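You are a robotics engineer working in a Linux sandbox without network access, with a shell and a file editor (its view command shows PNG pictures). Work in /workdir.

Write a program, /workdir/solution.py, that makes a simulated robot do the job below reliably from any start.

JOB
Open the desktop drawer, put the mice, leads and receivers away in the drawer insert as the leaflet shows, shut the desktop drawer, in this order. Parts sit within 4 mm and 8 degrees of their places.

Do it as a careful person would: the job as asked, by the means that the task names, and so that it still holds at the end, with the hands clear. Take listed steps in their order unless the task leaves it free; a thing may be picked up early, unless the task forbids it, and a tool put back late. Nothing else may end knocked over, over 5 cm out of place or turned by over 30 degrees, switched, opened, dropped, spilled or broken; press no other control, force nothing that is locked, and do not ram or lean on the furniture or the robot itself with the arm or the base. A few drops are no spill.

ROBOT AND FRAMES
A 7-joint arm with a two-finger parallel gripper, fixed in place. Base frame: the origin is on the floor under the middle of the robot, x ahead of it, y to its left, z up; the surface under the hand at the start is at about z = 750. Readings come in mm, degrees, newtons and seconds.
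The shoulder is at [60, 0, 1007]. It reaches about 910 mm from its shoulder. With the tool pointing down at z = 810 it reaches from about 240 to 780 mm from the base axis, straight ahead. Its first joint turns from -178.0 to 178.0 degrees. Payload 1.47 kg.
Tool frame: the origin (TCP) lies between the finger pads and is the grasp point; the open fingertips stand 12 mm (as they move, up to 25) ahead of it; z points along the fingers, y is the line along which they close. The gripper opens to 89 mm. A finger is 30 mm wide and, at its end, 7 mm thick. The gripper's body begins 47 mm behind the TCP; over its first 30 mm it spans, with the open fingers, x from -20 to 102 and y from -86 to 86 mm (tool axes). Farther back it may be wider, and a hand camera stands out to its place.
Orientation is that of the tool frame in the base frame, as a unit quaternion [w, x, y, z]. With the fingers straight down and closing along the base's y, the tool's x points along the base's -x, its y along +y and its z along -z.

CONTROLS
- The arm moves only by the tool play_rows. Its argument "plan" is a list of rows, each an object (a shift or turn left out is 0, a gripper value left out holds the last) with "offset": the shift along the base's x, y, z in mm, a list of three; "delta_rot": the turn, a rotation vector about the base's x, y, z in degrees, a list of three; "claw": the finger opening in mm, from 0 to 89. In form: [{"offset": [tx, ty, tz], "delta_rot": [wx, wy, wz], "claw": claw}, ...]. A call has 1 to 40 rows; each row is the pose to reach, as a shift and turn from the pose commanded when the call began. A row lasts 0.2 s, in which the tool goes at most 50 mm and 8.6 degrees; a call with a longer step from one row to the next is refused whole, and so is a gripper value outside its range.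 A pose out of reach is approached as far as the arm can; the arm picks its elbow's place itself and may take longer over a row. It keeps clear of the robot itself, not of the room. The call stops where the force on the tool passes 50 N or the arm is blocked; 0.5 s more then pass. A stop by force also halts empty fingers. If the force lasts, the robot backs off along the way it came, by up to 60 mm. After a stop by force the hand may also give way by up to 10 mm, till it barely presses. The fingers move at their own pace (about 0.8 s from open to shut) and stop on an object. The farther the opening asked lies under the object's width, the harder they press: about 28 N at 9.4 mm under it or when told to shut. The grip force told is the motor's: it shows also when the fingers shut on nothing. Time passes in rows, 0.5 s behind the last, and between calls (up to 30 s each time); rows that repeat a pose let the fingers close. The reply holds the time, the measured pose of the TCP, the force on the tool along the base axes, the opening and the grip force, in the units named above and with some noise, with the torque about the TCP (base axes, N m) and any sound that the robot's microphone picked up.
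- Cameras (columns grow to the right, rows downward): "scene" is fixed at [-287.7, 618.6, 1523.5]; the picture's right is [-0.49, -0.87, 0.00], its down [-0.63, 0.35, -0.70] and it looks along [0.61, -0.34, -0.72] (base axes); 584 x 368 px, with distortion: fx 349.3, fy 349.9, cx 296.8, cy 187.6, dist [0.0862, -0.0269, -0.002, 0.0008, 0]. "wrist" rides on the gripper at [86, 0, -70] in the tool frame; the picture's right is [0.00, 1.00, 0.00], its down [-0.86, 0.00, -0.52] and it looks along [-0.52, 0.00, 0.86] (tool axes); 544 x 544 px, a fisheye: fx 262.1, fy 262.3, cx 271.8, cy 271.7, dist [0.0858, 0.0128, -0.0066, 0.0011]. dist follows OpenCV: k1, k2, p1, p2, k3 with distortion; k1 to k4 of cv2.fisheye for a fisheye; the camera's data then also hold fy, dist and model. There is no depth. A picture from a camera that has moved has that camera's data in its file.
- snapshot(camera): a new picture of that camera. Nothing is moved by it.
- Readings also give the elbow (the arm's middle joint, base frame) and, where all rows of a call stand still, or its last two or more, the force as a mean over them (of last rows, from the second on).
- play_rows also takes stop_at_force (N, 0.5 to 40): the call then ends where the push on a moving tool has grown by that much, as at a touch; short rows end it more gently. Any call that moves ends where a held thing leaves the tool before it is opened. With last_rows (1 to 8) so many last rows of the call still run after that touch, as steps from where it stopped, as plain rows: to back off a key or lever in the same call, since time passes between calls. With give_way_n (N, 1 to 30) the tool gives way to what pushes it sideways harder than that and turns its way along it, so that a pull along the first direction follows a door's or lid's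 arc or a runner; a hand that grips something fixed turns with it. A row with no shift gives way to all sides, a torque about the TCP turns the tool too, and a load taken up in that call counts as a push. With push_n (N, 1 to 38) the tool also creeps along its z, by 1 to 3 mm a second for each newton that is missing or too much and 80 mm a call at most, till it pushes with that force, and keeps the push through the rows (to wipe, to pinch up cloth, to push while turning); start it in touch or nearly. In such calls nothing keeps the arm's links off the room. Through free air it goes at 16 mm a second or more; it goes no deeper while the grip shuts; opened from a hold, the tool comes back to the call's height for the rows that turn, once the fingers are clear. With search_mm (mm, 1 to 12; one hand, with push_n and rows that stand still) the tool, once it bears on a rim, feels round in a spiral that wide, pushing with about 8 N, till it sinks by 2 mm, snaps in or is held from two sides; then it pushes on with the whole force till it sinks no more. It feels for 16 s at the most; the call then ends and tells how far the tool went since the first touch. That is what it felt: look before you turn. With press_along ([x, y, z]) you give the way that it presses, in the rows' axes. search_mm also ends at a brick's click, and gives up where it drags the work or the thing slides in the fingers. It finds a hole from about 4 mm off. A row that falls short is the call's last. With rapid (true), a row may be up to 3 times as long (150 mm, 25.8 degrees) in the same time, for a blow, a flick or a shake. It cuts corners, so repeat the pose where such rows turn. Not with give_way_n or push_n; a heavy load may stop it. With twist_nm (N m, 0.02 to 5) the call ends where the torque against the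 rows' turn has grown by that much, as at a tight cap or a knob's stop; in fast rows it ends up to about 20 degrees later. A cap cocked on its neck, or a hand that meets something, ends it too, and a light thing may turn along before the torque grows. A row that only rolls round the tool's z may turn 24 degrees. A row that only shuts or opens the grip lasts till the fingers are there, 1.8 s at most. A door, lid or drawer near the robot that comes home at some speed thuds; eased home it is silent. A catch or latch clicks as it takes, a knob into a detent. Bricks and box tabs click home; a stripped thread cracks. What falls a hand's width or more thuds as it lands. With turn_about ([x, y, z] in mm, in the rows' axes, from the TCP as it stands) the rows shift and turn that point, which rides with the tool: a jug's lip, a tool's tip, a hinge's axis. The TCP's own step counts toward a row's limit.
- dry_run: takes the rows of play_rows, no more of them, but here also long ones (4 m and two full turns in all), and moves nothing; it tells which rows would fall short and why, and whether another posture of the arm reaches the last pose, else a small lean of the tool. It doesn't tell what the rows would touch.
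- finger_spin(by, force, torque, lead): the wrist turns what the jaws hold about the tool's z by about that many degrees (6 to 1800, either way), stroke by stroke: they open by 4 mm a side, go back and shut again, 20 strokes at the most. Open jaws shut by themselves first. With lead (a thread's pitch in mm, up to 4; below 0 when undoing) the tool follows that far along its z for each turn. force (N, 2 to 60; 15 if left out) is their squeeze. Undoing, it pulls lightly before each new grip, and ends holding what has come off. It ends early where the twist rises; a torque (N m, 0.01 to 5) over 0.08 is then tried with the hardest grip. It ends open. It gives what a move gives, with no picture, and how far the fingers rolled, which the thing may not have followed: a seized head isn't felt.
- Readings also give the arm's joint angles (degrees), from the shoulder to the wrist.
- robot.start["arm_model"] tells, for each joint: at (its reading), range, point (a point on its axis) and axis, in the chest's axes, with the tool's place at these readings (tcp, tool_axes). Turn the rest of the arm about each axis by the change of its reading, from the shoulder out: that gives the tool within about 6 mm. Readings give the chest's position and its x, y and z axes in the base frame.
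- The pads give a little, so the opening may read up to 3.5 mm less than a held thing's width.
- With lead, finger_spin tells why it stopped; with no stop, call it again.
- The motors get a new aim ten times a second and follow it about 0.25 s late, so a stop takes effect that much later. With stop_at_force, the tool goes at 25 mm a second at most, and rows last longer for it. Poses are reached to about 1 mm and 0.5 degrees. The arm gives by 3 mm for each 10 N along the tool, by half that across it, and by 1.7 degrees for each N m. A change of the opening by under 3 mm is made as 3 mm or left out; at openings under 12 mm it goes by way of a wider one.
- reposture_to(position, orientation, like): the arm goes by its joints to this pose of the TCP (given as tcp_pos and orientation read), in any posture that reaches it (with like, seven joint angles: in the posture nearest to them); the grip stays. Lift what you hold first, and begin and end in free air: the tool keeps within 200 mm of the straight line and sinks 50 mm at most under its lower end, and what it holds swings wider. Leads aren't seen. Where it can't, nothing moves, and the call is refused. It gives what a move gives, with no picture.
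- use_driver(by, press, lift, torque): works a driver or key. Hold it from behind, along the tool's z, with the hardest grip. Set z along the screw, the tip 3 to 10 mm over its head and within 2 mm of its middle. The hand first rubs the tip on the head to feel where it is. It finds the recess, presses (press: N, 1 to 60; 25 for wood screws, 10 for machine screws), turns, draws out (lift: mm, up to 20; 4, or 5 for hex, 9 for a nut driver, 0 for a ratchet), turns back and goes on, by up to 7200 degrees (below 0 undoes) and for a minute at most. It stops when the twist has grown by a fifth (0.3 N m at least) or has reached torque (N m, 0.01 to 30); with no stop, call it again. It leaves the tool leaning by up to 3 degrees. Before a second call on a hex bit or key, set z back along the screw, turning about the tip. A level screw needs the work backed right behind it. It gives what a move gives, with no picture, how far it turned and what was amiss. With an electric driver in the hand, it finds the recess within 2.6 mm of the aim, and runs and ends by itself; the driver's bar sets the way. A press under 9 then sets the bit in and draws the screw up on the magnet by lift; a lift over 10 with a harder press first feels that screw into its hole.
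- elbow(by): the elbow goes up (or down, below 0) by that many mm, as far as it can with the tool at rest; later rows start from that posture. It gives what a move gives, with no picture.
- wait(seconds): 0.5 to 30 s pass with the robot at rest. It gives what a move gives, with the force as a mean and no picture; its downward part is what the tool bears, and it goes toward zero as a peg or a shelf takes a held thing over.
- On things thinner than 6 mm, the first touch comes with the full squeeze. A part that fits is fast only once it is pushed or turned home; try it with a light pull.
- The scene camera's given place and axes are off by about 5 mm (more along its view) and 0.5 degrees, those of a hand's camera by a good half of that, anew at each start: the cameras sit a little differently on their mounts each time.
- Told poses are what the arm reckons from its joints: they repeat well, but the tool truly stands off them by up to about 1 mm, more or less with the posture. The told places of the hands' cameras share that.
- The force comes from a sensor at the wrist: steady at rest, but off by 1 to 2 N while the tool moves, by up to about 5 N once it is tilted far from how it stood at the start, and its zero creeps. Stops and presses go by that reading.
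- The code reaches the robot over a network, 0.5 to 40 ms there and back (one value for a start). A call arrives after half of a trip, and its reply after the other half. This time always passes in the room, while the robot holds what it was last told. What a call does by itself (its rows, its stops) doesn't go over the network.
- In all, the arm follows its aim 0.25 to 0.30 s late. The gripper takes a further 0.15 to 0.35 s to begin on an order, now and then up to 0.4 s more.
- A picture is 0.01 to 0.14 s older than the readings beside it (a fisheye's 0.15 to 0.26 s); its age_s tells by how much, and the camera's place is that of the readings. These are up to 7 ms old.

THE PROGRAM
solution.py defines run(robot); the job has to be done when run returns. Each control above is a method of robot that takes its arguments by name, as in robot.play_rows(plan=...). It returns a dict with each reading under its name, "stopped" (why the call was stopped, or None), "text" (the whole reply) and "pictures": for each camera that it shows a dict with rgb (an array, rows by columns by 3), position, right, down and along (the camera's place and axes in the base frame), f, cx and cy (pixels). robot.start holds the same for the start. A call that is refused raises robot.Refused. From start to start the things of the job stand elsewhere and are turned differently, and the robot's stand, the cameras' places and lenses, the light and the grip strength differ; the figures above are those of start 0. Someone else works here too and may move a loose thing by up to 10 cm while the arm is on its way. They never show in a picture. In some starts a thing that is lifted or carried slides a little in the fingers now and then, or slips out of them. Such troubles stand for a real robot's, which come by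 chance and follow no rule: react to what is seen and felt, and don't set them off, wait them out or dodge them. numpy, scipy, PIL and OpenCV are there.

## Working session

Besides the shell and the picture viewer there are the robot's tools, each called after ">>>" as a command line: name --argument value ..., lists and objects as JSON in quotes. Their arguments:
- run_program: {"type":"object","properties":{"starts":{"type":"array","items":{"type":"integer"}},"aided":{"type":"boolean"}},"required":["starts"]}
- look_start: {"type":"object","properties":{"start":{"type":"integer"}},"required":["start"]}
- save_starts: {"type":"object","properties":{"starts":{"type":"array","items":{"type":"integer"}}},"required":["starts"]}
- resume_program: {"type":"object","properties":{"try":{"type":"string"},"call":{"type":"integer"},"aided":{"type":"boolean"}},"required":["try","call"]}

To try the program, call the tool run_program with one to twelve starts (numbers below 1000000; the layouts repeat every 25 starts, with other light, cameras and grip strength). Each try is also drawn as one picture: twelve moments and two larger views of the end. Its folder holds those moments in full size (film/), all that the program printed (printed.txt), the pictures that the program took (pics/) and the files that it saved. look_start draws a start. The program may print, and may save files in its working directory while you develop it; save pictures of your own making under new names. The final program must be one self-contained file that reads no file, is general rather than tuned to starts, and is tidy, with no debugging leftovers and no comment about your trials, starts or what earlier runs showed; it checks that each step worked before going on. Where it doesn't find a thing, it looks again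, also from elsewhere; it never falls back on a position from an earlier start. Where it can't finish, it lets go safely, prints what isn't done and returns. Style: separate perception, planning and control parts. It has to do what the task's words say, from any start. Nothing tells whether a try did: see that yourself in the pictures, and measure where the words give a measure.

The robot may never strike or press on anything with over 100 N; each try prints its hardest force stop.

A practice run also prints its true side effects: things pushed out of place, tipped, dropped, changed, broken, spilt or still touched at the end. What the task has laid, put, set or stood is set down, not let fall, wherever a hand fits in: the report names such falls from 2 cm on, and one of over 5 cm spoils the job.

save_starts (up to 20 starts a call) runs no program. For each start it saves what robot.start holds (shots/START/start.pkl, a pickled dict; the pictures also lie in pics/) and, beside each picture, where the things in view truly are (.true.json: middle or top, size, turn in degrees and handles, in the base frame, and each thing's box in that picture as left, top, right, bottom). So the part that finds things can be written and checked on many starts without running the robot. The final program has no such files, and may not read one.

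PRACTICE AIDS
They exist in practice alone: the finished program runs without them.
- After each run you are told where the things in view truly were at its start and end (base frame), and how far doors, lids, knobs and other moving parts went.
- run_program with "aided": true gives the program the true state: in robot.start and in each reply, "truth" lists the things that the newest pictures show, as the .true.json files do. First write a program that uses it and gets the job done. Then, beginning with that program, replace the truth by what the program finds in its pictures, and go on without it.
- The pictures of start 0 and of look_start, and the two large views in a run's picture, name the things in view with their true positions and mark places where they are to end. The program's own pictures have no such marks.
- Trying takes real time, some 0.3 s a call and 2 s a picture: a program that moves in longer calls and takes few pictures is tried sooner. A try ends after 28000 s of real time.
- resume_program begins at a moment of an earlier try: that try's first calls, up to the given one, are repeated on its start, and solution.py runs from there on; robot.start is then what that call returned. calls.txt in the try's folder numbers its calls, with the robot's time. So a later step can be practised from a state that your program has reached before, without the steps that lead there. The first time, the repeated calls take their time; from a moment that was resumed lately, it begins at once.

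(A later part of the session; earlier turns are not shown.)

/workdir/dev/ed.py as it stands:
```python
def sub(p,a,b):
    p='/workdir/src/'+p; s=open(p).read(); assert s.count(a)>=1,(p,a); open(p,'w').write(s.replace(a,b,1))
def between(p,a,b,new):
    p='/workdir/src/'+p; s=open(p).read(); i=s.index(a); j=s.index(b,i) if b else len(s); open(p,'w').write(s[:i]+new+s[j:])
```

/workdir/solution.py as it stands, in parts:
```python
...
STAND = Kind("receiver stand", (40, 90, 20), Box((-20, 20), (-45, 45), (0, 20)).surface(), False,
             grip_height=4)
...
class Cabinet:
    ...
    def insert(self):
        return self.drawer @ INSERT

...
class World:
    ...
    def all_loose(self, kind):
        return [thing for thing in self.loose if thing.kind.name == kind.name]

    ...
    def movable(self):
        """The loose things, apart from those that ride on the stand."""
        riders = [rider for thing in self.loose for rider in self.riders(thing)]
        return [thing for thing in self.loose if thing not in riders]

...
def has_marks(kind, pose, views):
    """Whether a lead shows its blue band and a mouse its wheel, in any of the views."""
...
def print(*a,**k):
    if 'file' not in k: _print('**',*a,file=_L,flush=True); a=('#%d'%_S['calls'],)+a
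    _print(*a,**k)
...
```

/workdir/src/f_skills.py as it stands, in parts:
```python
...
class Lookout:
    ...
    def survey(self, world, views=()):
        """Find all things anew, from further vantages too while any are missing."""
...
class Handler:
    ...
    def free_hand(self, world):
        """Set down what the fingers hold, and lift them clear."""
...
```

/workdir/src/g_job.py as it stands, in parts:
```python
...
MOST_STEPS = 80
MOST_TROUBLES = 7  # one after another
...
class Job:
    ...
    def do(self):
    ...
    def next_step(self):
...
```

```bash
cd /workdir; cat src/d_planning.py
```

```text
# ======================================================================================
# Planning
# ======================================================================================

SHOULDER = np.array([60.0, 0.0, 1007.0])
WRIST_BEHIND_TCP, WRIST_OFFSET = 247.0, 76.0
MAX_STRETCH = 640.0       # from the shoulder to the wrist
MAX_WRIST_ROLL = 166.0    # of the last joint
MAST_BEARING = 102.0      # farther to the left, the mast on the robot's stand is in the forearm's way
MAST_SWIVEL = 30.0        # of the elbow, to get round the mast
FINGER_PLAY = 14.0        # by so much the fingers open wider than what they go for
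LOOK_HEIGHT = 55.0        # from so far above its grip the hand looks at a thing
HOVER = 22.0              # so far over the insert a thing is held while its place is looked at
CARRY_HEIGHT = 45.0       # a load is lifted by so much, to pass over what lies on the desk
RIGHTING_LEAN = 52.0      # of the hand that takes a fallen receiver to stand it up
LEAST_ROOM = 2.0          # round the hand at a grip
HEADROOM = 100.0          # so far up the way has to be free from a grip


def pointing_down(azimuth, lean=0.0):
    """A tool orientation with the camera on the azimuth's side, raised by the lean."""
    return turn(z=azimuth) @ turn(x=180) @ turn(y=lean)


def wrist_of(tool):
    return tool[:3, 3] - WRIST_BEHIND_TCP * tool[:3, 2] - SHOULDER


def wrist_roll(tool):
    """The last joint's angle at this tool pose, with the elbow up."""
    return wrap(bearing(wrist_of(tool)) - bearing(tool[:3, 0]))


def stretch(tool):
    wrist = wrist_of(tool)
    outward = unit(wrist * (1, 1, 0))
    outward = unit(outward - tool[:3, 2] * (outward @ tool[:3, 2]))
    return float(np.linalg.norm(wrist - WRIST_OFFSET * outward))


def within_reach(tool):
    roll = wrist_roll(tool) + swivel_for(tool)
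    return 150 < stretch(tool) < MAX_STRETCH and abs(roll) < MAX_WRIST_ROLL


def past_mast(tool):
    """By how many degrees the wrist is farther to the left than it can be with the elbow up."""
    return max(bearing(wrist_of(tool)) - MAST_BEARING, 0)


def swivel_for(tool):
    return MAST_SWIVEL if past_mast(tool) else 0


def joints_for(tool, swivel):
    """Rough joint angles for a tool pose, with the elbow up or swivelled so far to the right."""
    upper_arm, forearm = 297.7, 351.2
    wrist, length = wrist_of(tool), min(stretch(tool), MAX_STRETCH)
    lean = np.degrees(np.arctan2(tool[:3, 2] @ unit(wrist * (1, 1, 0)), -tool[2, 2]))
    rise = np.arcsin(np.clip((wrist[2] - WRIST_OFFSET * np.sin(np.radians(lean))) / length, -1, 1))
    spread = np.arccos((upper_arm ** 2 + length ** 2 - forearm ** 2) / (2 * upper_arm * length))
    bend = np.arccos((upper_arm ** 2 + forearm ** 2 - length ** 2) / (2 * upper_arm * forearm))
    shoulder, elbow = 79.8 - np.degrees(rise + spread), 202.9 - np.degrees(bend)
    if not swivel:
        return [bearing(wrist), shoulder, 0, elbow, 0, 180 - shoulder - elbow - lean, wrist_roll(tool)]
    upper = turn(*unit(wrist) * swivel) @ turn(z=bearing(wrist)) @ turn(y=shoulder)
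    hand = inverse(upper @ turn(y=elbow)) @ tool @ turn(z=180)
    first, last = (Rotation.from_matrix(part[:3, :3]).as_euler("ZYZ", degrees=True) for part in (upper, hand))
    return [*first, elbow, *last]


@functools.lru_cache(maxsize=None)
def hand_points(opening):
    """Points on the hand. The fingers' points come first; their count is given too."""
    fingers = np.vstack([box.surface(8) for box in finger_boxes(opening)])
    rest = np.vstack([box.surface(14) for box in (HAND_BODY, *HAND_FITTINGS)])
    return np.vstack([fingers, rest]), len(fingers)


def least_distance(points, boxes, enough=30.0):
    """The distance between the points and the nearest box, told exactly up to enough."""
    middle = points.mean(0)
    radius = np.linalg.norm(points - middle, axis=1).max()
    near = [box for box in boxes if box.distance(middle) < radius + enough]
    return min([enough] + [float(box.distance(points).min()) for box in near])


class Room:
    """What the hand has to keep clear of: obstacles, and floors that it may come close to."""

    def __init__(self, world):
        *walls, insert = world.cabinet.boxes()
        self.cabinet = world.cabinet
        self.obstacles = walls + [thing.box for thing in world.things()]
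        self.floors = [insert, Box((-2000, 2000), (-2000, 2000), (0, DESK_HEIGHT))]

    def clearance(self, tool, opening, load=None):
        """The room left round the hand and round its load, a box in the tool frame."""
        points, fingers = hand_points(round(opening))
        points = apply(tool, points)
        parts = [points[:fingers]] + ([apply(tool, load.surface(10))] if load else [])
        lowest = np.vstack(parts)
        lowest = lowest[lowest[:, 2] < lowest[:, 2].min() + 15]
        return min(least_distance(points[fingers:], self.obstacles + self.floors) - 3,
                   least_distance(lowest, self.floors) + 7,
                   *(least_distance(part, self.obstacles) for part in parts))

    def way_out(self, tool, opening, load=None):
        """Poses that lead from a grip to where the way up is free, and the room left on the way.

        From under the drawer's handle a load is drawn forward. Empty fingers pass along the thing.
        """
        if not (within_reach(tool) and within_reach(raised(tool, HEADROOM))):
            return None, 0.0
        at_grip = self.clearance(tool, opening)
        if at_grip < LEAST_ROOM:
            return None, 0.0
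        forward, along = -self.cabinet.pose[:3, 1], unit(tool[:3, 0] * (1, 1, 0))
        sidestep = shift(*35 * (forward if load else along * np.sign(along @ forward)))
        for way in ([tool], [tool, raised(tool, 5), sidestep @ raised(tool, 5)]):
            room = at_grip
            for pose in way[1:] + [raised(way[-1], height) for height in np.linspace(20, HEADROOM, 5)]:
                room = min(room, self.clearance(pose, opening, load))
                if room < LEAST_ROOM:
                    break
            else:
                return way, room
        return None, 0.0

    def ways(self, tool, transfer):
        """The ways out from the transfer's grip at this pose, with empty fingers and with the load."""
        grip = transfer.grip
        return [self.way_out(tool, grip.opening, load)[0] for load in (None, grip.load(transfer.thing.kind))]

    def route(self, start, goal, roll_now, opening, load=None):
        """Legs that lead up from start, across as low as is safe, and down to goal."""
        roll = roll_now + wrap(wrist_roll(start) - roll_now)
        swing = wrap(bearing(wrist_of(goal)) - bearing(wrist_of(start))) - (wrist_roll(goal) - roll)
        low, high = sorted((start[2, 3], goal[2, 3]))
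        for level in np.arange(min(low + HEADROOM - LOOK_HEIGHT, high), high + 300, 15):
            first, last = (raised(pose, max(level - pose[2, 3], 0)) for pose in (start, goal))
            across = Leg(first, last, swing)
            if self.is_free(across, 12, opening, load):
                return [Leg(start, first), across, Leg(last, goal)]
        return None

    def is_free(self, leg, margin, opening, load=None):
        count = 2 + int(max(np.linalg.norm(leg.way) / 15, leg.angle / 8))
        return all(self.clearance(leg.at(share), opening, load) > margin
                   for share in np.linspace(0, 1, count))

    def hides(self, tool, point):
        """Whether the drawer's front stands between the hand's camera and the point."""
        return bool(self.cabinet.front_box().grown(4).hides(apply(tool, CAMERA), np.array([point]))[0])


class Leg:
    """A straight move on which the tool swings about the vertical by a given angle."""

    def __init__(self, start, goal, swing=None):
        if swing is None:
            swing = wrap(bearing(goal[:3, 0]) - bearing(start[:3, 0]))
        self.start, self.swing = start, swing
        self.way = goal[:3, 3] - start[:3, 3]
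        self.tilt = difference(start, turn(z=-swing) @ goal)[1]
        self.angle = abs(swing) + np.linalg.norm(self.tilt)

    def at(self, share):
        pose = turn(z=share * self.swing) @ turn(*share * self.tilt) @ self.start
        pose[:3, 3] = self.start[:3, 3] + share * self.way
        return pose

    def rows(self, step):
        """Poses at most step mm and 8 degrees apart, setting off and arriving gently."""
        rows = max(np.linalg.norm(self.way) / step, self.angle / 8)
        if rows < 0.005:
            return []
        paces = np.r_[1 / 3, 2 / 3, np.ones(max(int(np.ceil(rows)) - 2, 0)), 2 / 3, 1 / 3]
        return [self.at(share) for share in np.cumsum(paces) / paces.sum()]


@dataclass(eq=False)
class Grip:
    hold: np.ndarray      # the tool in the thing's frame, once the fingers are shut
    approach: np.ndarray  # the same before; the fingers may come aslant and right the thing
    width: float
    cost: float

    @property
    def opening(self):
        return min(self.width + FINGER_PLAY, FULL_OPENING)

    def load(self, kind):
        return kind.box(inverse(self.hold))


def grip_at(kind, span, azimuth, lean, aside=0, slant=0):
    """A grip with the fingertips' middle so far aside, towards the camera, of the thing's middle."""
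    height = kind.grip_height + FINGER_HALF_WIDTH * abs(np.sin(np.radians(lean)))
    tips = turn(z=azimuth) @ shift(aside, 0, height)
    tool = pointing_down(0, lean) @ shift(z=-fingertip_reach(span))
    cost = abs(lean) / 6 + abs(aside) / 5 + abs(slant) / 2 + 10 * (span != kind.size[0])
    return Grip(tips @ tool, tips @ turn(x=slant) @ tool, span, cost)


@functools.lru_cache(maxsize=None)
def grips_for(kind, righting):
    """The ways to take a thing from above, plainest first, or the way to stand it up."""
    width, length, _ = kind.size
    if righting:
        return [grip_at(kind, width, -90, RIGHTING_LEAN, aside=5)]
    sides = [(width, 90), (width, -90)] + [(length, 0), (length, 180)] * (kind is LEAD)
    asides, slants = ([0], [0]) if kind in (RECEIVER, *FALLEN) else ((0, 11, -11), (0, 9, -9))
    choices = itertools.product(sides, (0, 10, -10, 18, -18, 28), asides, slants)
    return sorted((grip_at(kind, *side, *rest) for side, *rest in choices), key=lambda grip: grip.cost)


@dataclass(eq=False)
class Transfer:
    thing: Thing
    grip: Grip
    goal: np.ndarray
    cost: float
    place: Place = None  # if the goal is in the insert


def plan_transfer(world, thing, goal=None, place=None):
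    """The best way to take the thing and, if a goal is given, to put it there; or None."""
    room = Room(world.without(thing))

    def penalty(tool, grip, straight=False):
        way, spare = room.way_out(tool, grip.opening, grip.load(thing.kind))
        if way is None or len(way) > 1 and (straight or room.way_out(tool, grip.opening)[0] is None):
            return np.inf
        return max(12 - spare, 0) / 2 + max(abs(wrist_roll(tool)) - 140, 0) / 10 + past_mast(tool) / 5

    best, least = None, np.inf
    for grip in grips_for(thing.kind, goal is not None and not is_level(goal)):
        if grip.cost >= least:
            break
        if not within_reach(thing.pose @ grip.approach):
            continue
        if place and room.hides(raised(goal @ grip.hold, place.depth + HOVER), goal[:3, 3]):
            continue
        cost = grip.cost if goal is None else grip.cost + penalty(goal @ grip.hold, grip, bool(place))
        if cost < least:
            cost += penalty(thing.pose @ grip.approach, grip)
            if cost < least:
                best, least = Transfer(thing, grip, goal, cost, place), cost
    return best


def cheapest(transfers):
    return min(filter(None, transfers), key=lambda transfer: transfer.cost, default=None)


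def plan_stowing(world, thing):
    """The best way to put the thing into an empty place, or first to stand it up; or None."""
    def goal(place):
        pose = world.pose_of(place)
        about_face = thing.kind is RECEIVER and pose[:3, 0] @ thing.pose[:3, 0] < 0
        return pose @ END_FOR_END if about_face else pose

    if thing.kind in FALLEN:
        standing = thing.pose @ shift(z=HEAD_MIDDLE) @ turn(x=90)
        possible = thing.on_desk and can_be_stowed(world, thing, standing)
        return plan_transfer(world, thing, standing) if possible else None
    return cheapest(plan_transfer(world, thing, goal(place), place)
                    for place in world.empty_places(thing.kind))


def can_be_stowed(world, thing, pose):
    """Whether, with the drawer open, the thing or its riders can go from this pose to the insert."""
    parts = world.moved(thing, pose)
    earlier = STOWING_ORDER[:STOWING_ORDER.index(thing.kind)] if thing.kind in (*MICE, LEAD) else ()
    rest = [other for other in world.without(thing).loose if other.kind not in earlier]
    then = replace(world, loose=rest + parts).with_drawer_open()
    return all(plan_stowing(then, part) for part in parts if part.kind is not STAND)


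def plan_parking(world, thing):
    """A way to put the thing elsewhere on the desk, from where it can be stowed; or None."""
    if plan_transfer(world, thing):
        for spot in itertools.islice(parking_spots(world, thing), 30):
            transfer = plan_transfer(world, thing, spot)
            if transfer and can_be_stowed(world, thing, spot):
                return transfer
    return None


def plan_making_room(world, things):
    """A way to park one of the things or, if none can be, one of their neighbours."""
    def nearness(other):
        return min(gap(other.pose, thing.pose)[0] for thing in things)

    candidates = sorted((other for other in world.movable() if nearness(other) < 160), key=nearness)
    return next(filter(None, (plan_parking(world, thing) for thing in candidates)), None)


def blocks_drawer(cabinet, thing):
    return least_distance(thing.box.surface(10), drawer_sweep(cabinet)) < 6


def in_the_way(world):
    """The things that the drawer would push, or that couldn't be stowed once it is open."""
    things = [thing for thing in world.movable() if thing.on_desk]
    return ([thing for thing in things if blocks_drawer(world.cabinet, thing)]
            or [thing for thing in things if not can_be_stowed(world, thing, thing.pose)])


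def handle_grip(cabinet):
    """The tool pose for the drawer's handle, leaning away from the front panel."""
    side = 0 if abs(wrist_roll(cabinet.pose @ shift(*HANDLE) @ pointing_down(0))) < 90 else 180
    return cabinet.drawer @ shift(*HANDLE) @ turn(x=20) @ pointing_down(side) @ shift(z=-12)


def drawer_sweep(cabinet):
    """The room that the drawer, its handle and the hand on it take up on their way out."""
    reach = DRAWER_TRAVEL - HANDLE[1]
    return [Box((-HALF_FRONT, HALF_FRONT), (-DRAWER_TRAVEL, 20), (0, CABINET_TOP), cabinet.pose),
            Box((-53, 53), (-reach - 6, 0), (46, 62), cabinet.pose),
            Box((-16, 16), (-reach - 45, 0), (33, 100), cabinet.pose)]


def parking_spots(world, thing):
    """Free poses on the desk, out of the drawer's way, the handiest first."""
    cabinet = world.cabinet
    here = inverse(cabinet.pose) @ thing.pose
    yaws = [90, -90] if thing.kind in FALLEN else [0, 90, -90]
    if thing.kind is STAND:
        yaws = [bearing(here[:3, 0])]
    (left, right), (front, _) = DESK_STRIP
    spots = grid(np.arange(left + 60, right - 59, 20), np.arange(front + 35, 0, 15), yaws)
    radii = np.linalg.norm((apply(cabinet.pose, spots * (1, 1, 0)) - SHOULDER)[:, :2], axis=1)
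    costs = (np.linalg.norm(spots[:, :2] - here[:2, 3], axis=1) + 1.5 * np.abs(spots[:, 2])
             + 3 * np.maximum(np.abs(radii - 480) - 150, 0))
    outline = thing.kind.box().surface(15)
    taken = [other.box.grown(24) for other in world.without(thing).loose]
    taken += [box.grown(14) for box in drawer_sweep(cabinet)]
    taken.append(Box((-HALF_FRONT - 50, HALF_FRONT + 50), (-DRAWER_TRAVEL, 260), (0, 100), cabinet.pose))
    offered = [here] if thing.on_desk else []
    for x, y, yaw in spots[np.argsort(costs)]:
        local = shift(x, y) @ turn(z=yaw)
        if any(np.all(np.less(gap(local, other), (26, 20))) for other in offered):
            continue
        points = apply(cabinet.pose @ local, outline)
        if past_mast(cabinet.pose @ local):
            continue
        if (apply(local, outline)[:, 1].min() > front + 12 and least_distance(points, taken) > 0
                and world.is_bare(points[thing.box.distance(points) > 25])):
            offered.append(local)
            yield cabinet.pose @ local


def vantage(cabinet, x, y, height, lean):
    """A pose from which the camera looks down on the desk, with the cabinet at the picture's top."""
    pose = cabinet.pose @ shift(x, y, height) @ pointing_down(90, lean)
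    while past_mast(pose):
        pose = shift(*SHOULDER) @ turn(z=-2) @ shift(*-SHOULDER) @ pose
    inward = shift(*unit((SHOULDER - pose[:3, 3]) * (1, 1, 0)) * 10)
    while stretch(pose) > MAX_STRETCH - 20:
        pose = inward @ pose
    return pose
```

```bash
cd /workdir; cat src/f_skills.py src/g_job.py
```

```text
# ======================================================================================
# Skills: looking round, handling things and working the drawer
# ======================================================================================

# Vantages, in the cabinet's frame: x, y, height, lean.
FRONT_VANTAGE = (0, -190, 300, 35)
DESK_VANTAGES = [[(-320, -170, 290, 14), (0, -190, 290, 14), (320, -170, 290, 14)],
                 [(400, -110, 220, 20), (150, -230, 220, 22),
                  (-150, -230, 220, 22), (-400, -110, 220, 20)]]
TURNING_PLACE = (-60, -170, 240, 0)
DRAWER_VANTAGES = [(-120, -130, 190, 24), (120, -130, 190, 24)]
# Where a thing that doesn't go in is tried next: along the tool's x and y, in units of its play.
PROBES = [(0, 0), (1, 0), (-1, 0), (0, 1), (0, -1), (2, 0), (-2, 0),
          (1, 1), (-1, -1), (1, -1), (-1, 1), (3, 0), (-3, 0)]


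class Driver:
    """Takes the hand from one pose to another, round what is in the room."""

    def __init__(self, arm):
        self.arm = arm

    def go(self, world, goal, load=None):
        arm, swivel = self.arm, swivel_for(goal)
        fit = arm.swivel > 0.7 * swivel if swivel else abs(arm.swivel) < 20 and abs(arm.twist) < 80
        if not (fit or load):
            self.change_posture(world, swivel, load)
        elif not (swivel or past_mast(arm.aim)):
            arm.keep_elbow_up()
        try:
            self.follow_route(world, goal, load)
        except FellShort:
            self.change_posture(world, swivel, load)
            self.follow_route(world, goal, load)

    def change_posture(self, world, swivel, load):
        """Give the arm a fresh posture, high in front of the cabinet, where it has room for that."""
        pose = vantage(world.cabinet, *TURNING_PLACE)
        self.follow_route(world, pose, load)
        self.arm.reposture(pose, swivel)

    def follow_route(self, world, goal, load):
        arm, room = self.arm, Room(world)
        legs = room.route(arm.aim, goal, arm.roll, arm.opening, load)
        if legs is None:
            raise Trouble("there is no free way")
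        arm.travel(legs[:2])
        if room.is_free(legs[2], 7, arm.opening, load):
            arm.move(goal, step=40)
        else:
            arm.creep(goal)


class Lookout:
    """Takes the hand's camera to where it can see, and keeps what is known up to date."""

    def __init__(self, arm, cameras):
        self.arm, self.cameras, self.driver = arm, cameras, Driver(arm)

    def views_from(self, world, vantages):
        poses = [vantage(world.cabinet, *numbers) for numbers in vantages]
        if gap(self.arm.pose, poses[-1])[0] < gap(self.arm.pose, poses[0])[0]:
            poses.reverse()
        views = []
        for pose in poses:
            self.driver.go(world, pose)
            self.arm.open_to(FULL_OPENING)
            views.append(self.cameras.wrist())
        return views

    def leaflet_guesses(self):
        """Where the leaflet may stand: as the fixed camera shows it, then as the hand's does."""
        yield guess_leaflet(self.cameras.scene())
        for heading in (0, 45, 90, -45, -90):
            self.arm.reposture(turn(z=heading) @ shift(400, 0, DESK_HEIGHT + 400) @ pointing_down(0, 60))
            yield guess_leaflet(self.cameras.wrist())

    def find_cabinet(self):
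        """Find the cabinet, read its leaflet and look over the desk. Gives the world."""
        for leaflet, match in self.leaflet_guesses():
            if match < 0.6:
                continue
            world = World(Cabinet(leaflet @ inverse(LEAFLET_FOOT), leaflet), [])
            self.arm.reposture(vantage(world.cabinet, *FRONT_VANTAGE))
            views = self.views_from(world, [FRONT_VANTAGE]) + self.views_from(world, DESK_VANTAGES[0])
            views = self.cameras.calibrate(views)
            leaflet = fit_leaflet(leaflet, views[:1])
            if leaflet is None:
                continue
            pose = fit_cabinet(leaflet @ inverse(LEAFLET_FOOT), views)
            mice = read_leaflet(leaflet, views[0])
            if pose is not None and mice:
                world = World(Cabinet(pose, leaflet), places_for(mice))
                self.survey(world, views)
                return world
        raise Trouble("the cabinet and its leaflet are not to be seen")

    def survey(self, world, views=()):
        """Find all things anew, from further vantages too while any are missing."""
        insert_maps = self.check_drawer(world) if world.cabinet.is_open else []
        in_drawer = self.astray_in_drawer(world, insert_maps)
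        boxes, maps = world.cabinet.boxes(), []
        for vantages in DESK_VANTAGES:
            maps += [SurfaceMap(view, world.cabinet.pose, DESK_STRIP, "desk", boxes)
                     for view in views or self.views_from(world, vantages)]
            world.maps, views = maps, []
            world.learn(in_drawer + find_things(maps, boxes))
            for stand in world.all_loose(STAND):
                world.learn(world.loose + receivers_in(stand, maps))
            for surfaces, blinds in ((maps, boxes), (insert_maps, world.cabinet.blinds())):
                if RECEIVER in world.missing():
                    world.learn(world.loose + find_strays(surfaces, world.things(), blinds))
            if not world.missing():
                return

    def check_drawer(self, world):
        """See which places are filled. Gives maps of the insert."""
        views = self.views_from(world, DRAWER_VANTAGES)
        self.locate_insert(world, views, 4)
        for place in world.places:
            place.filled = self.is_seated(world, place, views)
        ranges = [(-size / 2, size / 2) for size in INSERT_SIZE]
        return [SurfaceMap(view, world.cabinet.insert, ranges, "insert", world.cabinet.blinds())
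                for view in views]

    @staticmethod
    def astray_in_drawer(world, maps):
        """The mice and leads that are in the drawer, but don't sit in their places."""
        seated, astray = replace(world, loose=[]).things(), []
        for thing in find_things(maps, world.cabinet.blinds()):
            if thing.kind is STAND or any(overlap(thing, other) for other in seated):
                continue
            for place in world.places:
                pocket = world.pose_of(place)
                if place.kind.size == thing.kind.size and gap(raised(pocket, place.depth), thing.pose)[0] < 6:
                    thing.pose = raised(thing.pose, -place.depth)
            astray.append(thing)
        return astray

    @staticmethod
    def locate_insert(world, views, error, blinds=()):
        blinds = [world.cabinet.front_box(), *blinds] + [thing.box.grown(3) for thing in world.things()]
        fit = fit_insert(world.cabinet.insert, views, error, blinds)
        if fit.support > 0.5:
            world.cabinet = world.cabinet.with_insert_at(fit.pose)

    @staticmethod
    def is_seated(world, place, views):
        kind, pose = place.kind, world.pose_of(place)
        fit = fit_thing(kind, pose, views, 3, "insert", [world.cabinet.front_box()])
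        distance, angle = gap(fit.pose, pose)
        return fit.support > 0.5 and distance < 3.3 and angle < 6 and has_marks(kind, fit.pose, views)

    def look_at(self, world, thing):
        """Measure the thing and its neighbours from nearby."""
        view = self.cameras.wrist()
        near = [other for other in world.movable() if gap(other.pose, thing.pose)[0] < 150]
        for other in [other for other in near if other is not thing] + [thing]:
            fit = self.measure(world, other, view, 5 if other in near else 1.5)
            if fit.support > 0.4 and fit.seen > 0.3:
                world.correct(other, fit.pose)
            elif other is thing:
                raise Trouble(f"the {thing.kind.name} is no longer where it was")

    def check_unmoved(self, world, thing):
        """Make sure that the thing is between the open fingers, as far as it shows."""
        fit = self.measure(world, thing, self.cameras.wrist(), 2)
        distance, angle = gap(fit.pose, thing.pose)
        if fit.seen > 0.6 and (fit.support < 0.25 or distance > 5 or 8 < angle < 172):
            raise Trouble(f"the {thing.kind.name} has moved")

    @staticmethod
    def measure(world, thing, view, error):
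        blinds = world.cabinet.boxes()[:-1] + [other.box for other in world.without(thing).things()]
        return fit_thing(thing.kind, thing.pose, [view], error, "desk" if thing.on_desk else "insert", blinds)


class Handler:
    """Takes things, carries them and sets them down, and moves the drawer."""

    def __init__(self, arm, lookout):
        self.arm, self.lookout, self.driver = arm, lookout, Driver(arm)

    def carry_out(self, world, transfer):
        """Do the transfer. False if a close look shows that it has to be planned anew."""
        thing, place = transfer.thing, transfer.place
        transfer = self.reach_for(world, transfer)
        if transfer is None:
            return False
        hold = self.take(world, transfer)
        rest = world.without(thing)
        try:
            if place:
                self.put_into(rest, transfer, hold)
            else:
                self.put_on_desk(rest, transfer)
        except Trouble:
            if self.arm.holds_something and thing.on_desk:
                self.put_on_desk(rest, replace(transfer, goal=thing.pose))
            raise
        world.cabinet, world.loose = rest.cabinet, rest.loose + world.moved(thing, transfer.goal)
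        if place:
            if not self.lookout.is_seated(rest, place, [self.lookout.cameras.wrist()]):
                raise Trouble(f"the {thing.kind.name} doesn't sit in its place")
            world.loose, place.filled = rest.loose, True
        return True

    def reach_for(self, world, transfer):
        """Bring the hand over the thing and look at it. Gives the transfer, amended if need be."""
        thing, looked = transfer.thing, False
        for _ in range(5):
            empty, loaded = Room(world.without(thing)).ways(thing.pose @ transfer.grip.approach, transfer)
            if not (empty and loaded):
                transfer = plan_transfer(world, thing, transfer.goal, transfer.place)
                if transfer is None:
                    break
                continue
            hover = raised(empty[-1], LOOK_HEIGHT)
            self.arm.open_to(transfer.grip.opening)
            if looked and max(gap(self.arm.pose, hover)) < 12:
                self.arm.move(hover)
                return transfer
            self.driver.go(world, hover)
            self.lookout.look_at(world, thing)
            looked = True
        return None

    def take(self, world, transfer):
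        """Grip the thing and lift it. Gives the tool's pose in its frame."""
        arm, thing, grip = self.arm, transfer.thing, transfer.grip
        tool = thing.pose @ grip.approach
        empty, loaded = Room(world.without(thing)).ways(tool, transfer)
        arm.creep(*empty[::-1])
        if thing.kind in (*MICE, LEAD, STAND):
            self.lookout.check_unmoved(world, thing)
        off_x, _, off_z = apply(inverse(tool), arm.pose[:3, 3])
        if not arm.shut_on(grip.width):
            raise Trouble(f"the fingers have missed the {thing.kind.name}")
        arm.creep(*loaded[1:], raised(loaded[-1], 15))
        arm.move(raised(loaded[-1], CARRY_HEIGHT))
        return grip.hold @ shift(off_x, 0, off_z)

    def put_on_desk(self, world, transfer):
        arm, grip, kind = self.arm, transfer.grip, transfer.thing.kind
        tool = transfer.goal @ grip.hold
        empty, loaded = (way or [tool] for way in Room(world).ways(tool, transfer))
        self.driver.go(world, raised(loaded[-1], CARRY_HEIGHT), grip.load(kind))
        arm.creep(*(loaded[:0:-1] or [raised(tool, 12)]))
        arm.feel(raised(tool, -4), 3, 1.5)
        self.let_go(grip.opening, empty[1:])

    def put_into(self, world, transfer, hold):
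        arm, place, kind = self.arm, transfer.place, transfer.thing.kind
        on_place = inverse(world.pose_of(place)) @ transfer.goal
        self.driver.go(world, raised(transfer.goal @ hold, place.depth + HOVER), transfer.grip.load(kind))
        for _ in range(3):
            view = self.lookout.cameras.wrist()
            hold = fit_held(kind, arm.pose, hold, view)
            self.lookout.locate_insert(world, [view], 1.5, [kind.box(arm.pose @ inverse(hold)).grown(1)])
            tool = world.pose_of(place) @ on_place @ hold
            if Room(world).clearance(tool, transfer.grip.width + 10) < 0:
                break
            if self.feel_in(tool, place):
                self.let_go(transfer.grip.width + 10)
                return
            arm.move(raised(arm.aim, HOVER), raised(tool, place.depth + HOVER))
        raise Trouble(f"the {kind.name} doesn't go into its place")

    def feel_in(self, tool, place):
        """Lower the held thing into its place, a little aside each time that it meets the rim."""
        kind, tried, start = place.kind, [], place.depth + 7
        for x, y in PROBES[:kind.probes]:
            aim = shift(*(tool[:3, 0] * x + tool[:3, 1] * y) * (1, 1, 0) * kind.play) @ tool
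            left = self.lower(aim, start)
            if left < kind.sunk:
                return True
            tried.append((left, aim))
            start = max(left, place.depth) + 3
        left, aim = min(tried, key=lambda entry: entry[0])
        return left < place.depth - 2.5 and self.lower(aim, start) < place.depth - 2.5

    def lower(self, aim, start):
        """Feel down to the aim from this height over it. Gives the height at which the hand stops."""
        arm = self.arm
        arm.move(raised(arm.aim, max(aim[2, 3] + start - arm.aim[2, 3], 0)), raised(aim, start))
        arm.feel(raised(aim, -3), 3, 1.5)
        return arm.pose[2, 3] - aim[2, 3]

    def let_go(self, opening, way=()):
        if not self.arm.holds_something:
            raise Slipped("the fingers are empty")
        self.arm.open_to(min(opening, FULL_OPENING))
        self.arm.creep(*way)
        self.arm.move(raised(self.arm.aim, LOOK_HEIGHT))

    def free_hand(self, world):
        """Set down what the fingers hold, and lift them clear."""
        arm = self.arm
        with contextlib.suppress(Trouble):
            if arm.holds_something:
                arm.feel(raised(arm.pose, DESK_HEIGHT - arm.pose[2, 3]), 4, 4)
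        with contextlib.suppress(Trouble):
            arm.open_to(min(arm.opening + 10, FULL_OPENING))
            if world and arm.pose[2, 3] < DESK_HEIGHT + CABINET_TOP + 40:
                way, _ = Room(World(world.cabinet, [])).way_out(arm.aim, arm.opening)
                way = way or [arm.aim]
                arm.creep(*way[1:], raised(way[-1], LOOK_HEIGHT))

    def move_drawer(self, world, opened):
        """Pull or push the drawer by its handle; at either end, gently up to its stop."""
        arm, start = self.arm, world.cabinet.opened
        tool = handle_grip(world.cabinet)
        arm.open_to(HANDLE_THICKNESS + 20)
        self.driver.go(world, tool @ shift(z=-60))
        arm.creep(tool)
        if not arm.shut_on(HANDLE_THICKNESS):
            raise Trouble("the fingers have missed the handle")
        taken, outward = arm.pose, -world.cabinet.pose[:3, 1]
        to_stop, way = opened in (0, DRAWER_TRAVEL), opened - start
        slack = np.copysign(10, way) * to_stop
        try:
            stopped = (arm.feel(shift(*outward * (way - slack)) @ taken, 9, 5)
                       or to_stop and arm.feel(shift(*outward * (way + slack)) @ taken, 9, 1.5))
        finally:
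            moved = (arm.pose[:3, 3] - taken[:3, 3]) @ outward
            world.cabinet = replace(world.cabinet, opened=start + moved)
        arm.open_to(HANDLE_THICKNESS + 20)
        arm.move(arm.aim @ shift(z=-60))
        if stopped != to_stop or abs(moved - way) > 6:
            raise Trouble("the drawer hasn't gone to where it should")
        world.cabinet = replace(world.cabinet, opened=opened)


# ======================================================================================
# The job
# ======================================================================================

MOST_STEPS = 80
MOST_TROUBLES = 7  # one after another
AJAR = 60.0        # to here the drawer goes back when something is too close to it to be gripped


class Job:
    """Chooses each step by what is known, and looks at everything anew after a trouble."""

    def __init__(self, robot):
        self.arm = Arm(robot)
        self.lookout = Lookout(self.arm, Cameras(robot, self.arm))
        self.handler = Handler(self.arm, self.lookout)
        self.world = None
        self.just_surveyed = False
        self.stand_home = None  # where the stand has to go back to

    def do(self):
        troubles = 0
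        for _ in range(MOST_STEPS):
            try:
                if troubles and self.world and not self.just_surveyed:
                    self.survey()
                step = self.next_step()
                if step is None:
                    return
                step()
                troubles = 0
            except Trouble as trouble:
                troubles += 1
                self.just_surveyed = False
                self.handler.free_hand(self.world)
                print(f"{'Looking again' if troubles < MOST_TROUBLES else 'Giving up'}, as {trouble}.")
                if troubles == MOST_TROUBLES:
                    return

    def next_step(self):
        world = self.world
        if world is None:
            return self.find_cabinet
        if not all(place.filled for place in world.places):
            return self.stow_next if world.cabinet.is_open else self.open_drawer
        if world.cabinet.opened != 0:
            return self.shut_drawer
        return None if self.stand_home is None else self.return_stand

    def find_cabinet(self):
        self.world = self.lookout.find_cabinet()
        self.just_surveyed = True

    def survey(self):
        self.lookout.survey(self.world)
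        self.just_surveyed = True

    def carry_out(self, transfer):
        self.just_surveyed = False
        return self.handler.carry_out(self.world, transfer)

    def move_drawer(self, opened):
        self.just_surveyed = False
        self.handler.move_drawer(self.world, opened)

    def make_room(self, things):
        """Park one of the things, or a neighbour. False if none of them can be."""
        transfer = plan_making_room(self.world, things)
        if transfer is None:
            return False
        if transfer.thing.kind is STAND and self.stand_home is None:
            self.stand_home = transfer.thing.pose
        self.carry_out(transfer)
        return True

    def open_drawer(self):
        """Take one thing out of the drawer's way or, once it is seen to be clear, open the drawer."""
        world = self.world
        if world.cabinet.opened == 0 and world.missing():
            raise Trouble(f"a {world.missing()[0].name} is not to be seen")
        things = in_the_way(world)
        if things and self.make_room(things):
            return
        if any(blocks_drawer(world.cabinet, thing) for thing in things):
            raise Trouble(f"the {things[0].kind.name} can't be taken out of the drawer's way")
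        if not self.just_surveyed:
            self.survey()
            return
        self.move_drawer(DRAWER_TRAVEL)
        self.lookout.check_drawer(world)

    def stow_next(self):
        world = self.world
        kind = next(kind for kind in STOWING_ORDER if world.empty_places(kind))
        things = world.all_loose(kind)
        if not things:
            raise Trouble(f"a {kind.name} is not to be seen")
        transfer = cheapest(plan_stowing(world, thing) for thing in things)
        if transfer:
            self.carry_out(transfer)
        elif not self.make_room(things):
            if not any(thing.on_desk for thing in things + world.all_loose(STAND)):
                raise Trouble(f"there is no room to grip the {kind.name}")
            self.move_drawer(AJAR)

    def shut_drawer(self):
        if not self.world.cabinet.is_open:
            self.move_drawer(DRAWER_TRAVEL)
        self.lookout.check_drawer(self.world)
        if not all(place.filled for place in self.world.places):
            raise Trouble("not everything sits in its place")
        self.move_drawer(0)

    def return_stand(self):
        for stand in self.world.all_loose(STAND):
            home = self.stand_home
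            if gap(stand.pose, home)[1] > 90:
                home = home @ END_FOR_END
            distance, angle = gap(stand.pose, home)
            if distance < 15 and angle < 10:
                self.stand_home = None
                return
            transfer = plan_transfer(self.world, stand, home)
            if transfer:
                self.carry_out(transfer)
                self.survey()
                return
        raise Trouble("the stand can't be put back")

    def withdraw(self):
        if self.world:
            with contextlib.suppress(Trouble):
                Driver(self.arm).go(self.world, vantage(self.world.cabinet, *FRONT_VANTAGE))

    def left_undone(self):
        if self.world is None:
            return ["the whole job"]
        undone = [f"putting away a {place.kind.name}" for place in self.world.places if not place.filled]
        if self.world.cabinet.opened != 0:
            undone.append("shutting the drawer")
        if self.stand_home is not None:
            undone.append("putting the receiver stand back")
        return undone


def run(robot):
    job = Job(robot)
    job.do()
    job.withdraw()
    undone = job.left_undone()
    print(f"Not done: {', '.join(undone)}." if undone else "Everything is put away and the drawer is shut.")
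```

```bash
cd /workdir; cat src/e_control.py; cat dev/hook.py dev/rec.py dev/mkscatter.sh dev/mkdrop.sh dev/mkresume.py dev/ed.py dev/build.sh
```

```text
# ======================================================================================
# Control
# ======================================================================================

ROWS_PER_CALL = 40
SQUEEZE = 12.0  # the fingers are asked to shut by so much more than a thing is wide


class Trouble(Exception):
    """A step didn't work out. It may, after another look."""


class Slipped(Trouble):
    """The held thing has left the fingers."""


class Refused(Trouble):
    """The robot has refused a call."""


class FellShort(Trouble):
    """The arm hasn't reached the end of a move."""


class Arm:
    """Moves the arm and the fingers, and keeps the latest reading."""

    def __init__(self, robot):
        self.robot = robot
        self.note(robot.start)
        self.aim = self.pose  # the pose last commanded, from which the next rows count

    def note(self, reading):
        w, x, y, z = reading["orientation"]
        self.pose = shift(*reading["tcp_pos"])
        self.pose[:3, :3] = Rotation.from_quat([x, y, z, w]).as_matrix()
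        self.opening = reading["gripper_width"]
        _, shoulder, self.twist, _, _, _, self.roll = reading["joint angles"]
        self.swivel = np.degrees(np.arcsin(np.sin(np.radians(shoulder)) * np.sin(np.radians(self.twist))))
        self.stopped = reading["stopped"]
        self.holds_something = reading["grasp_force"] > 5 and self.opening > 3

    def call(self, control, aim=None, **arguments):
        try:
            self.note(getattr(self.robot, control)(**arguments))
        except self.robot.Refused as refusal:
            raise Refused(f"{control} was refused: {refusal}") from refusal
        way, spin = difference(self.pose if aim is None or self.stopped else aim, self.pose)
        on_course = np.linalg.norm(way) < 2.5 and np.linalg.norm(spin) < 1.5
        self.aim = nudged(self.pose, -0.8 * way, -0.8 * spin) if on_course else self.pose
        if self.stopped and "left the tool" in self.stopped:
            raise Slipped("the thing slipped out of the fingers")

    def play(self, poses, **options):
        """Go through the poses, until a call is stopped."""
        for first in range(0, len(poses), ROWS_PER_CALL):
            batch = poses[first:first + ROWS_PER_CALL]
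            moves = [difference(self.aim, pose) for pose in batch]
            self.call("play_rows", batch[-1], **options,
                      plan=[{"offset": way.tolist(), "delta_rot": spin.tolist()} for way, spin in moves])
            if self.stopped:
                return

    def travel(self, legs, step=40):
        """Follow the legs through free air, with a pause at each corner."""
        poses = []
        for leg in legs:
            rows = leg.rows(step)
            poses += rows + rows[-1:]
        if not poses:
            return
        self.play(poses)
        if self.stopped:
            raise Trouble(f"the arm was stopped on its way: {self.stopped}")
        self.check_arrival(legs[-1].at(1))

    def move(self, *poses, step=25):
        self.travel([Leg(start, goal) for start, goal in zip((self.aim, *poses), poses)], step)

    def feel(self, goal, force, step):
        """Go straight for the goal, step mm a row, till the hand meets something. True if it does."""
        leg = Leg(self.aim, goal)
        rows = max(int(np.ceil(np.linalg.norm(leg.way) / step)), 1)
        self.play([leg.at((row + 1) / rows) for row in range(rows)], stop_at_force=force)
        if not self.stopped:
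            self.check_arrival(goal)
        return bool(self.stopped)

    def check_arrival(self, goal):
        distance, angle = gap(self.pose, goal)
        if distance > 4 or angle > 2.5:
            raise FellShort("the arm fell short of where it should go")

    def creep(self, *poses):
        """Go slowly through the poses, where there is little room."""
        for pose in poses:
            if self.feel(pose, 8, 5):
                raise Trouble("the hand has met something")

    def open_to(self, opening):
        if abs(opening - self.opening) > 2:
            self.call("play_rows", self.aim, plan=[{"claw": float(opening)}] * 3)

    def shut_on(self, width):
        """Shut the fingers. True if they have stopped on something about this wide."""
        self.call("play_rows", self.aim, plan=[{"claw": float(max(width - SQUEEZE, 0))}] * 3)
        return self.holds(width)

    def holds(self, width):
        return -4.5 < self.opening - width < 3

    def keep_elbow_up(self):
        if abs(self.twist) > 25:
            with contextlib.suppress(Refused):
                self.call("elbow", self.aim, by=200)

    def reposture(self, pose, swivel=0):
        """Go to the pose by the joints, in the wanted posture or else in any."""
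        x, y, z, w = Rotation.from_matrix(pose[:3, :3]).as_quat().tolist()
        goal = dict(position=pose[:3, 3].tolist(), orientation=[w, x, y, z])
        try:
            self.call("reposture_to", like=[float(angle) for angle in joints_for(pose, swivel)], **goal)
        except Refused:
            self.call("reposture_to", **goal)


class Cameras:
    """Takes pictures and makes views of them."""

    def __init__(self, robot, arm):
        self.robot, self.arm = robot, arm
        self.mount = inverse(arm.pose) @ told_camera_pose(robot.start["pictures"]["wrist"])

    def picture(self, camera):
        return sharpened(self.robot.snapshot(camera=camera)["pictures"][camera])

    def scene(self):
        picture = self.picture("scene")
        return View(picture, told_camera_pose(picture))

    def wrist(self):
        hand = [box.grown(1).placed(self.arm.pose)
                for box in (*finger_boxes(self.arm.opening), HAND_BODY)]
        return View(self.picture("wrist"), self.arm.pose @ self.mount, hand)

    def calibrate(self, views):
        """Find how the hand's camera sits, from its views with open fingers; gives them corrected."""
        mount = find_camera_mount([view.picture for view in views], self.mount)
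        if mount is None:
            return views
        change, self.mount = inverse(self.mount) @ mount, mount
        return [View(view.picture, view.pose @ change, view.blinds) for view in views]


# ---------------- DEV HOOK ----------------
import pickle as _pk, sys as _sys, time as _time, traceback as _tb
np.set_printoptions(suppress=True,linewidth=200,precision=1)
_L=open('log.txt','w'); _S={'n':0,'truth':None,'t':0,'calls':0}
def _log(*a): print(*a,file=_L,flush=True)
def _vec(T): return np.r_[T[:3,3],Rotation.from_matrix(T[:3,:3]).as_rotvec(degrees=True)]
def _kn(k): return k.name+('' if k not in FALLEN else str(FALLEN.index(k)))
def _who():
    f=_sys._getframe(2);n=[]
    while f and len(n)<6:
        if not f.f_code.co_name.startswith(('_','<')): n.append(f.f_code.co_name)
        f=f.f_back
    return '<'.join(n)
_call=Arm.call
def _c(self,control,aim=None,**a):
    _S['calls']+=1
    try: _call(self,control,aim,**a)
    finally:
        r=self._r
        _log('#%d'%_S['calls'],'t%.0f'%r['t'],_who(),len(a.get('plan',[])),self.pose[:3,3],'' if aim is None else 'e%s'%(self.pose-aim)[:3,3],'w',self.opening,'g',r['grasp_force'],'F',r['force'],'j',np.round(r['joint angles']).astype(int),self.stopped or '', (r['text'][r['text'].find('sound'):][:60] if 'sound' in r['text'] else ''))
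Arm.call=_c
_note=Arm.note
def _n(self,r): self._r=r; _note(self,r)
Arm.note=_n
def _p(self,camera):
    r=self.robot.snapshot(camera=camera); _S['n']+=1; _S['calls']+=1; _S['truth']=r.get('truth')
    J=_S.get('job');W=J and J.world
    st=W and dict(cab=(W.cabinet.pose,W.cabinet.leaflet,W.cabinet.opened),loose=[(_kn(t.kind),t.pose) for t in W.loose],filled=[p.filled for p in W.places])
    _pk.dump(dict(picture=r['pictures'][camera],truth=r.get('truth'),tool=self.arm.pose,opening=self.arm.opening,mount=self.mount,who=_who(),state=st,call=_S['calls'],extra=_S.get('extra')),open('p%03d.pkl'%_S['n'],'wb'))
    _log('#%d PIC %d'%(_S['calls'],_S['n']),_who(),'cpu %.0f'%_time.process_time())
    return sharpened(r['pictures'][camera])
Cameras.picture=_p
_NM={'white travel mouse':WHITE_MOUSE,'black travel mouse':BLACK_MOUSE,'tied lead':LEAD,'white receiver':RECEIVER,'receiver stand':STAND}
def _err(kind,pose):
    ts=[t for t in _S['truth'] or [] if _NM.get(t['name']) is kind]
    if not ts: return ''
    c=apply(pose,(0,0,kind.size[2]/2)); t=min(ts,key=lambda t:np.linalg.norm(t['centre']-c))
    T=shift(*t['centre'])@turn(z=t['yaw']-(90 if kind is STAND else 0))
    e=_vec(inverse(T)@pose@shift(z=kind.size[2]/2))
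    if kind in (STAND,RECEIVER): e[5]=(wrap(bearing(pose[:3,0])-bearing(T[:3,0]))+90)%180-90; e[3:5]=0
    return 'err '+str(e)
def _wrap(name,show):
    f=globals()[name]
    def g(*a,**k):
        r=f(*a,**k)
        try: _log('   ',name,show(r,*a))
        except Exception as e: _log('   ',name,'?',e)
        return r
    globals()[name]=g
_wrap('fit_held',lambda r,kind,tool,hold,*a: None if r is None else '%s change %s prior %s post %s'%(kind.name,_vec(hold@inverse(r)),_err(kind,tool@inverse(hold)),_err(kind,tool@inverse(r))))
_wrap('fit_insert',lambda r,pose,*a:'%.2f seen %.2f change %s'%(r.support,r.seen,_vec(inverse(pose)@r.pose)))
_wrap('find_camera_mount',lambda r,p,m: r is not None and _vec(inverse(m)@r))
_wrap('find_things',lambda r,*a:[t.kind.name+str(t.pose[:2,3].round()) for t in r])
_wrap('find_strays',lambda r,*a:[_kn(t.kind)+str(t.pose[:3,3].round()) for t in r])
_wrap('receivers_in',lambda r,*a:len(r))
_wrap('fit_cabinet',lambda r,*a:r is not None and _vec(r))
_ft=fit_thing
def fit_thing(kind,pose,*a,**k):
    r=_ft(kind,pose,*a,**k)
    if _sys._getframe(1).f_code.co_name not in('find_things','find_strays','receivers_in'): _log('    fit',_kn(kind),'%.2f seen %.2f'%(r.support,r.seen),'change',_vec(inverse(pose)@r.pose)[[0,1,5]],_err(kind,r.pose))
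    return r
_co=Handler.carry_out
def _carry(self,world,tr):
    _S['extra']=dict(kind=_kn(tr.thing.kind),hold=tr.grip.hold,goal=tr.goal,place=tr.place and world.places.index(tr.place))
    h=tr.grip.hold;C=inverse(world.cabinet.pose)
    _log('== TRANSFER',_kn(tr.thing.kind),_vec(C@tr.thing.pose)[[0,1,5]],'->',_vec(C@tr.goal)[[0,1,5]],'place' if tr.place else 'desk','az%d lean%d cost %.1f'%(bearing(h[:3,0]),round(np.degrees(np.arcsin(h[2,0]))),tr.cost))
    return _co(self,world,tr)
Handler.carry_out=_carry
_fi=Handler.feel_in
def _f(self,tool,place):
    n=_S['calls'];r=_fi(self,tool,place);d=self.arm.pose[:3,3]-tool[:3,3]
    _log('    feel_in',place.kind.name,r,'probes',(_S['calls']-n)//2,'at',np.array([d@tool[:3,0],d@tool[:3,1],d[2]]));return r
Handler.feel_in=_f
_ji=Job.__init__
def _j(self,robot): _S['job']=None; _ji(self,robot); _S['job']=self
Job.__init__=_j
_print=print
def print(*a,**k):
    if 'file' not in k: _print('**',*a,file=_L,flush=True); a=('#%d'%_S['calls'],)+a
    _print(*a,**k)
_run=run
def run(robot):
    t0=_time.time()
    try: _run(robot)
    except Exception: _print(_tb.format_exc()[-900:]); _log(_tb.format_exc())
    _print('calls',_S['calls'],'pics',_S['n'],'cpu %.0f wall %.0f'%(_time.process_time(),_time.time()-t0))
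from lib import *
NM={'white travel mouse':WHITE_MOUSE,'black travel mouse':BLACK_MOUSE,'tied lead':LEAD,'white receiver':RECEIVER,'receiver stand':STAND}
KN={k.name:k for k in NM.values()};KN.update(receiver0=FALLEN[0],receiver1=FALLEN[1])
def rdir(run): return sorted(glob.glob('/workdir/runs/%s*'%run))[0]
def load(run,n):
    r=pickle.load(open(rdir(run)+'/p%03d.pkl'%n,'rb'))
    if n<=5 and os.path.exists(rdir(run)+'/p006.pkl') and not r['state']: r['mount0']=r['mount'];r['mount']=pickle.load(open(rdir(run)+'/p006.pkl','rb'))['mount']
    r['picture']=sharpened(r['picture'])
    hand=[b.grown(1).placed(r['tool']) for b in (*finger_boxes(r['opening']),HAND_BODY)]
    r['view']=View(r['picture'],r['tool']@r['mount'],hand) if r['picture'].get('model')=='fisheye' else View(r['picture'],told_camera_pose(r['picture']))
    if r['state']:
        s=r['state'];W=World(Cabinet(*s['cab']),places_for([WHITE_MOUSE]*2+[BLACK_MOUSE]*2),[Thing(KN[k],p) for k,p in s['loose']])
        for p,f in zip(W.places,s['filled']): p.filled=f
        r['world']=W
    r['things']=[Thing(NM[t['name']],shift(*t['centre'])@turn(z=t['yaw']-(90 if NM[t['name']] is STAND else 0))@shift(z=-NM[t['name']].size[2]/2)) for t in r['truth'] or [] if t['name'] in NM]
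    return r
def every(run):
    for f in sorted(glob.glob(rdir(run)+'/p[0-9]*.pkl')): yield int(f[-7:-4]),load(run,int(f[-7:-4]))
def near(r,kind,P=None):
    P=r['tool'][:3,3] if P is None else P
    return min([t for t in r['things'] if t.kind is kind],key=lambda t:np.linalg.norm(t.middle-P),default=None)
def zoom(v,P,half,size=300,gamma=.6):
    c=v.project(np.array(P));h=half*270/np.linalg.norm(P-v.eye);s=size/2/h
    g=(np.stack(np.meshgrid(np.arange(size),np.arange(size)),-1)+.5)/s-.5+c-h
    return (255*(np.clip(v.colours(g),0,255)/255)**gamma).astype('u1')
#!/bin/bash
sed "s/YLIST/$3/" /workdir/dev/scatter.py > /tmp/drop.py; python /workdir/dev/mkresume.py $1 $2 /tmp/drop.py
#!/bin/bash
# mkdrop.sh run pic "[('receiver',x,y,z,yaw),...]"
sed "s/DROPLIST/$3/" /workdir/dev/drop.py > /tmp/drop.py; python /workdir/dev/mkresume.py $1 $2 /tmp/drop.py
# mkresume.py run pic [extra.py]: solution.py that goes on with the world as logged at that picture
import sys,pickle,subprocess
run,n=sys.argv[1],int(sys.argv[2])
subprocess.run('/workdir/dev/build.sh')
r=pickle.load(open('/workdir/runs/%s/p%03d.pkl'%(run,n),'rb'));s=r['state']
code='''
def _restore(job):
    K={k.name:k for k in (*STOWING_ORDER,STAND)};K.update(receiver0=FALLEN[0],receiver1=FALLEN[1])
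    W=World(Cabinet(np.array(%r),np.array(%r),%r),places_for([WHITE_MOUSE]*2+[BLACK_MOUSE]*2),[Thing(K[k],np.array(p)) for k,p in %r])
    for p,f in zip(W.places,%r): p.filled=f
    job.world=W;job.lookout.cameras.mount=np.array(%r)
_ji2=Job.__init__
def _j2(self,robot):
    if 'wrist' not in robot.start.get('pictures',{}): robot.start['pictures']=robot.snapshot(camera='wrist')['pictures']
    _ji2(self,robot);_restore(self)
Job.__init__=_j2
'''%(s['cab'][0].tolist(),s['cab'][1].tolist(),float(s['cab'][2]),[(k,p.tolist()) for k,p in s['loose']],[bool(f) for f in s['filled']],r['mount'].tolist())
open('/workdir/solution.py','a').write(code+(open(sys.argv[3]).read() if len(sys.argv)>3 else ''))
print('resume at call',r['call']-1,r['who'])
def sub(p,a,b):
    p='/workdir/src/'+p; s=open(p).read(); assert s.count(a)>=1,(p,a); open(p,'w').write(s.replace(a,b,1))
def between(p,a,b,new):
    p='/workdir/src/'+p; s=open(p).read(); i=s.index(a); j=s.index(b,i) if b else len(s); open(p,'w').write(s[:i]+new+s[j:])
#!/bin/bash
cd /workdir; cat src/*.py > solution.py; [ "$1" = final ] || cat dev/hook.py >> solution.py; python -m py_compile solution.py && wc -l solution.py
```

```bash
cd /workdir; cp -r src dev/src_bak3; cat > /tmp/e.py <<'EOF'
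import sys; sys.path.insert(0,'/workdir/dev')
from ed import *
sub('f_skills.py','''        return fit.support > 0.5 and distance < 3.3 and angle < 6 and has_marks(kind, fit.pose, views)''',
'''        most = 6 if place.filled else 3.3
        return fit.support > 0.5 and distance < most and angle < 6 and has_marks(kind, fit.pose, views)''')
sub('g_job.py','''            if not any(thing.on_desk for thing in things + world.all_loose(STAND)):''',
'''            if not any(thing.on_desk or thing not in world.movable() for thing in things):''')
sub('g_job.py','''MOST_TROUBLES = 7  # one after another
''','''MOST_TROUBLES = 20
MOST_IN_A_ROW = 6  # of troubles
''')
between('g_job.py','    def do(self):','    def next_step','''    def do(self):
        troubles = in_a_row = 0
        for _ in range(MOST_STEPS):
            try:
                if in_a_row and self.world and not self.just_surveyed:
                    self.survey()
                step = self.next_step()
                if step is None:
                    return
                step()
                in_a_row = 0
            except Trouble as trouble:
                troubles, in_a_row, self.just_surveyed = troubles + 1, in_a_row + 1, False
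                self.handler.free_hand(self.world)
                enough = troubles == MOST_TROUBLES or in_a_row == MOST_IN_A_ROW
                print(f"{'Giving up' if enough else 'Looking again'}, as {trouble}.")
                if enough:
                    return

''')
EOF
python /tmp/e.py; dev/build.sh; sed -i 's/^MOST_IN_A_ROW = 6 /MOST_IN_A_ROW = 3 /; s/^MOST_TROUBLES = 20/MOST_TROUBLES = 7/' solution.py; grep -n "^MOST" solution.py; ls runs | tail -20
```

```text
2083 solution.py
1848:MOST_STEPS = 80
1849:MOST_TROUBLES = 7
1850:MOST_IN_A_ROW = 3  # of troubles
016_start2
016_start7
016_start9
017_start9
018_start9
019_start22
019_start9
020_start9
021_start100
021_start101
021_start103
021_start9
022_start100
023_start100
024_start100
025_start100
026_start7
027_start7
028_start7
029_start7
```

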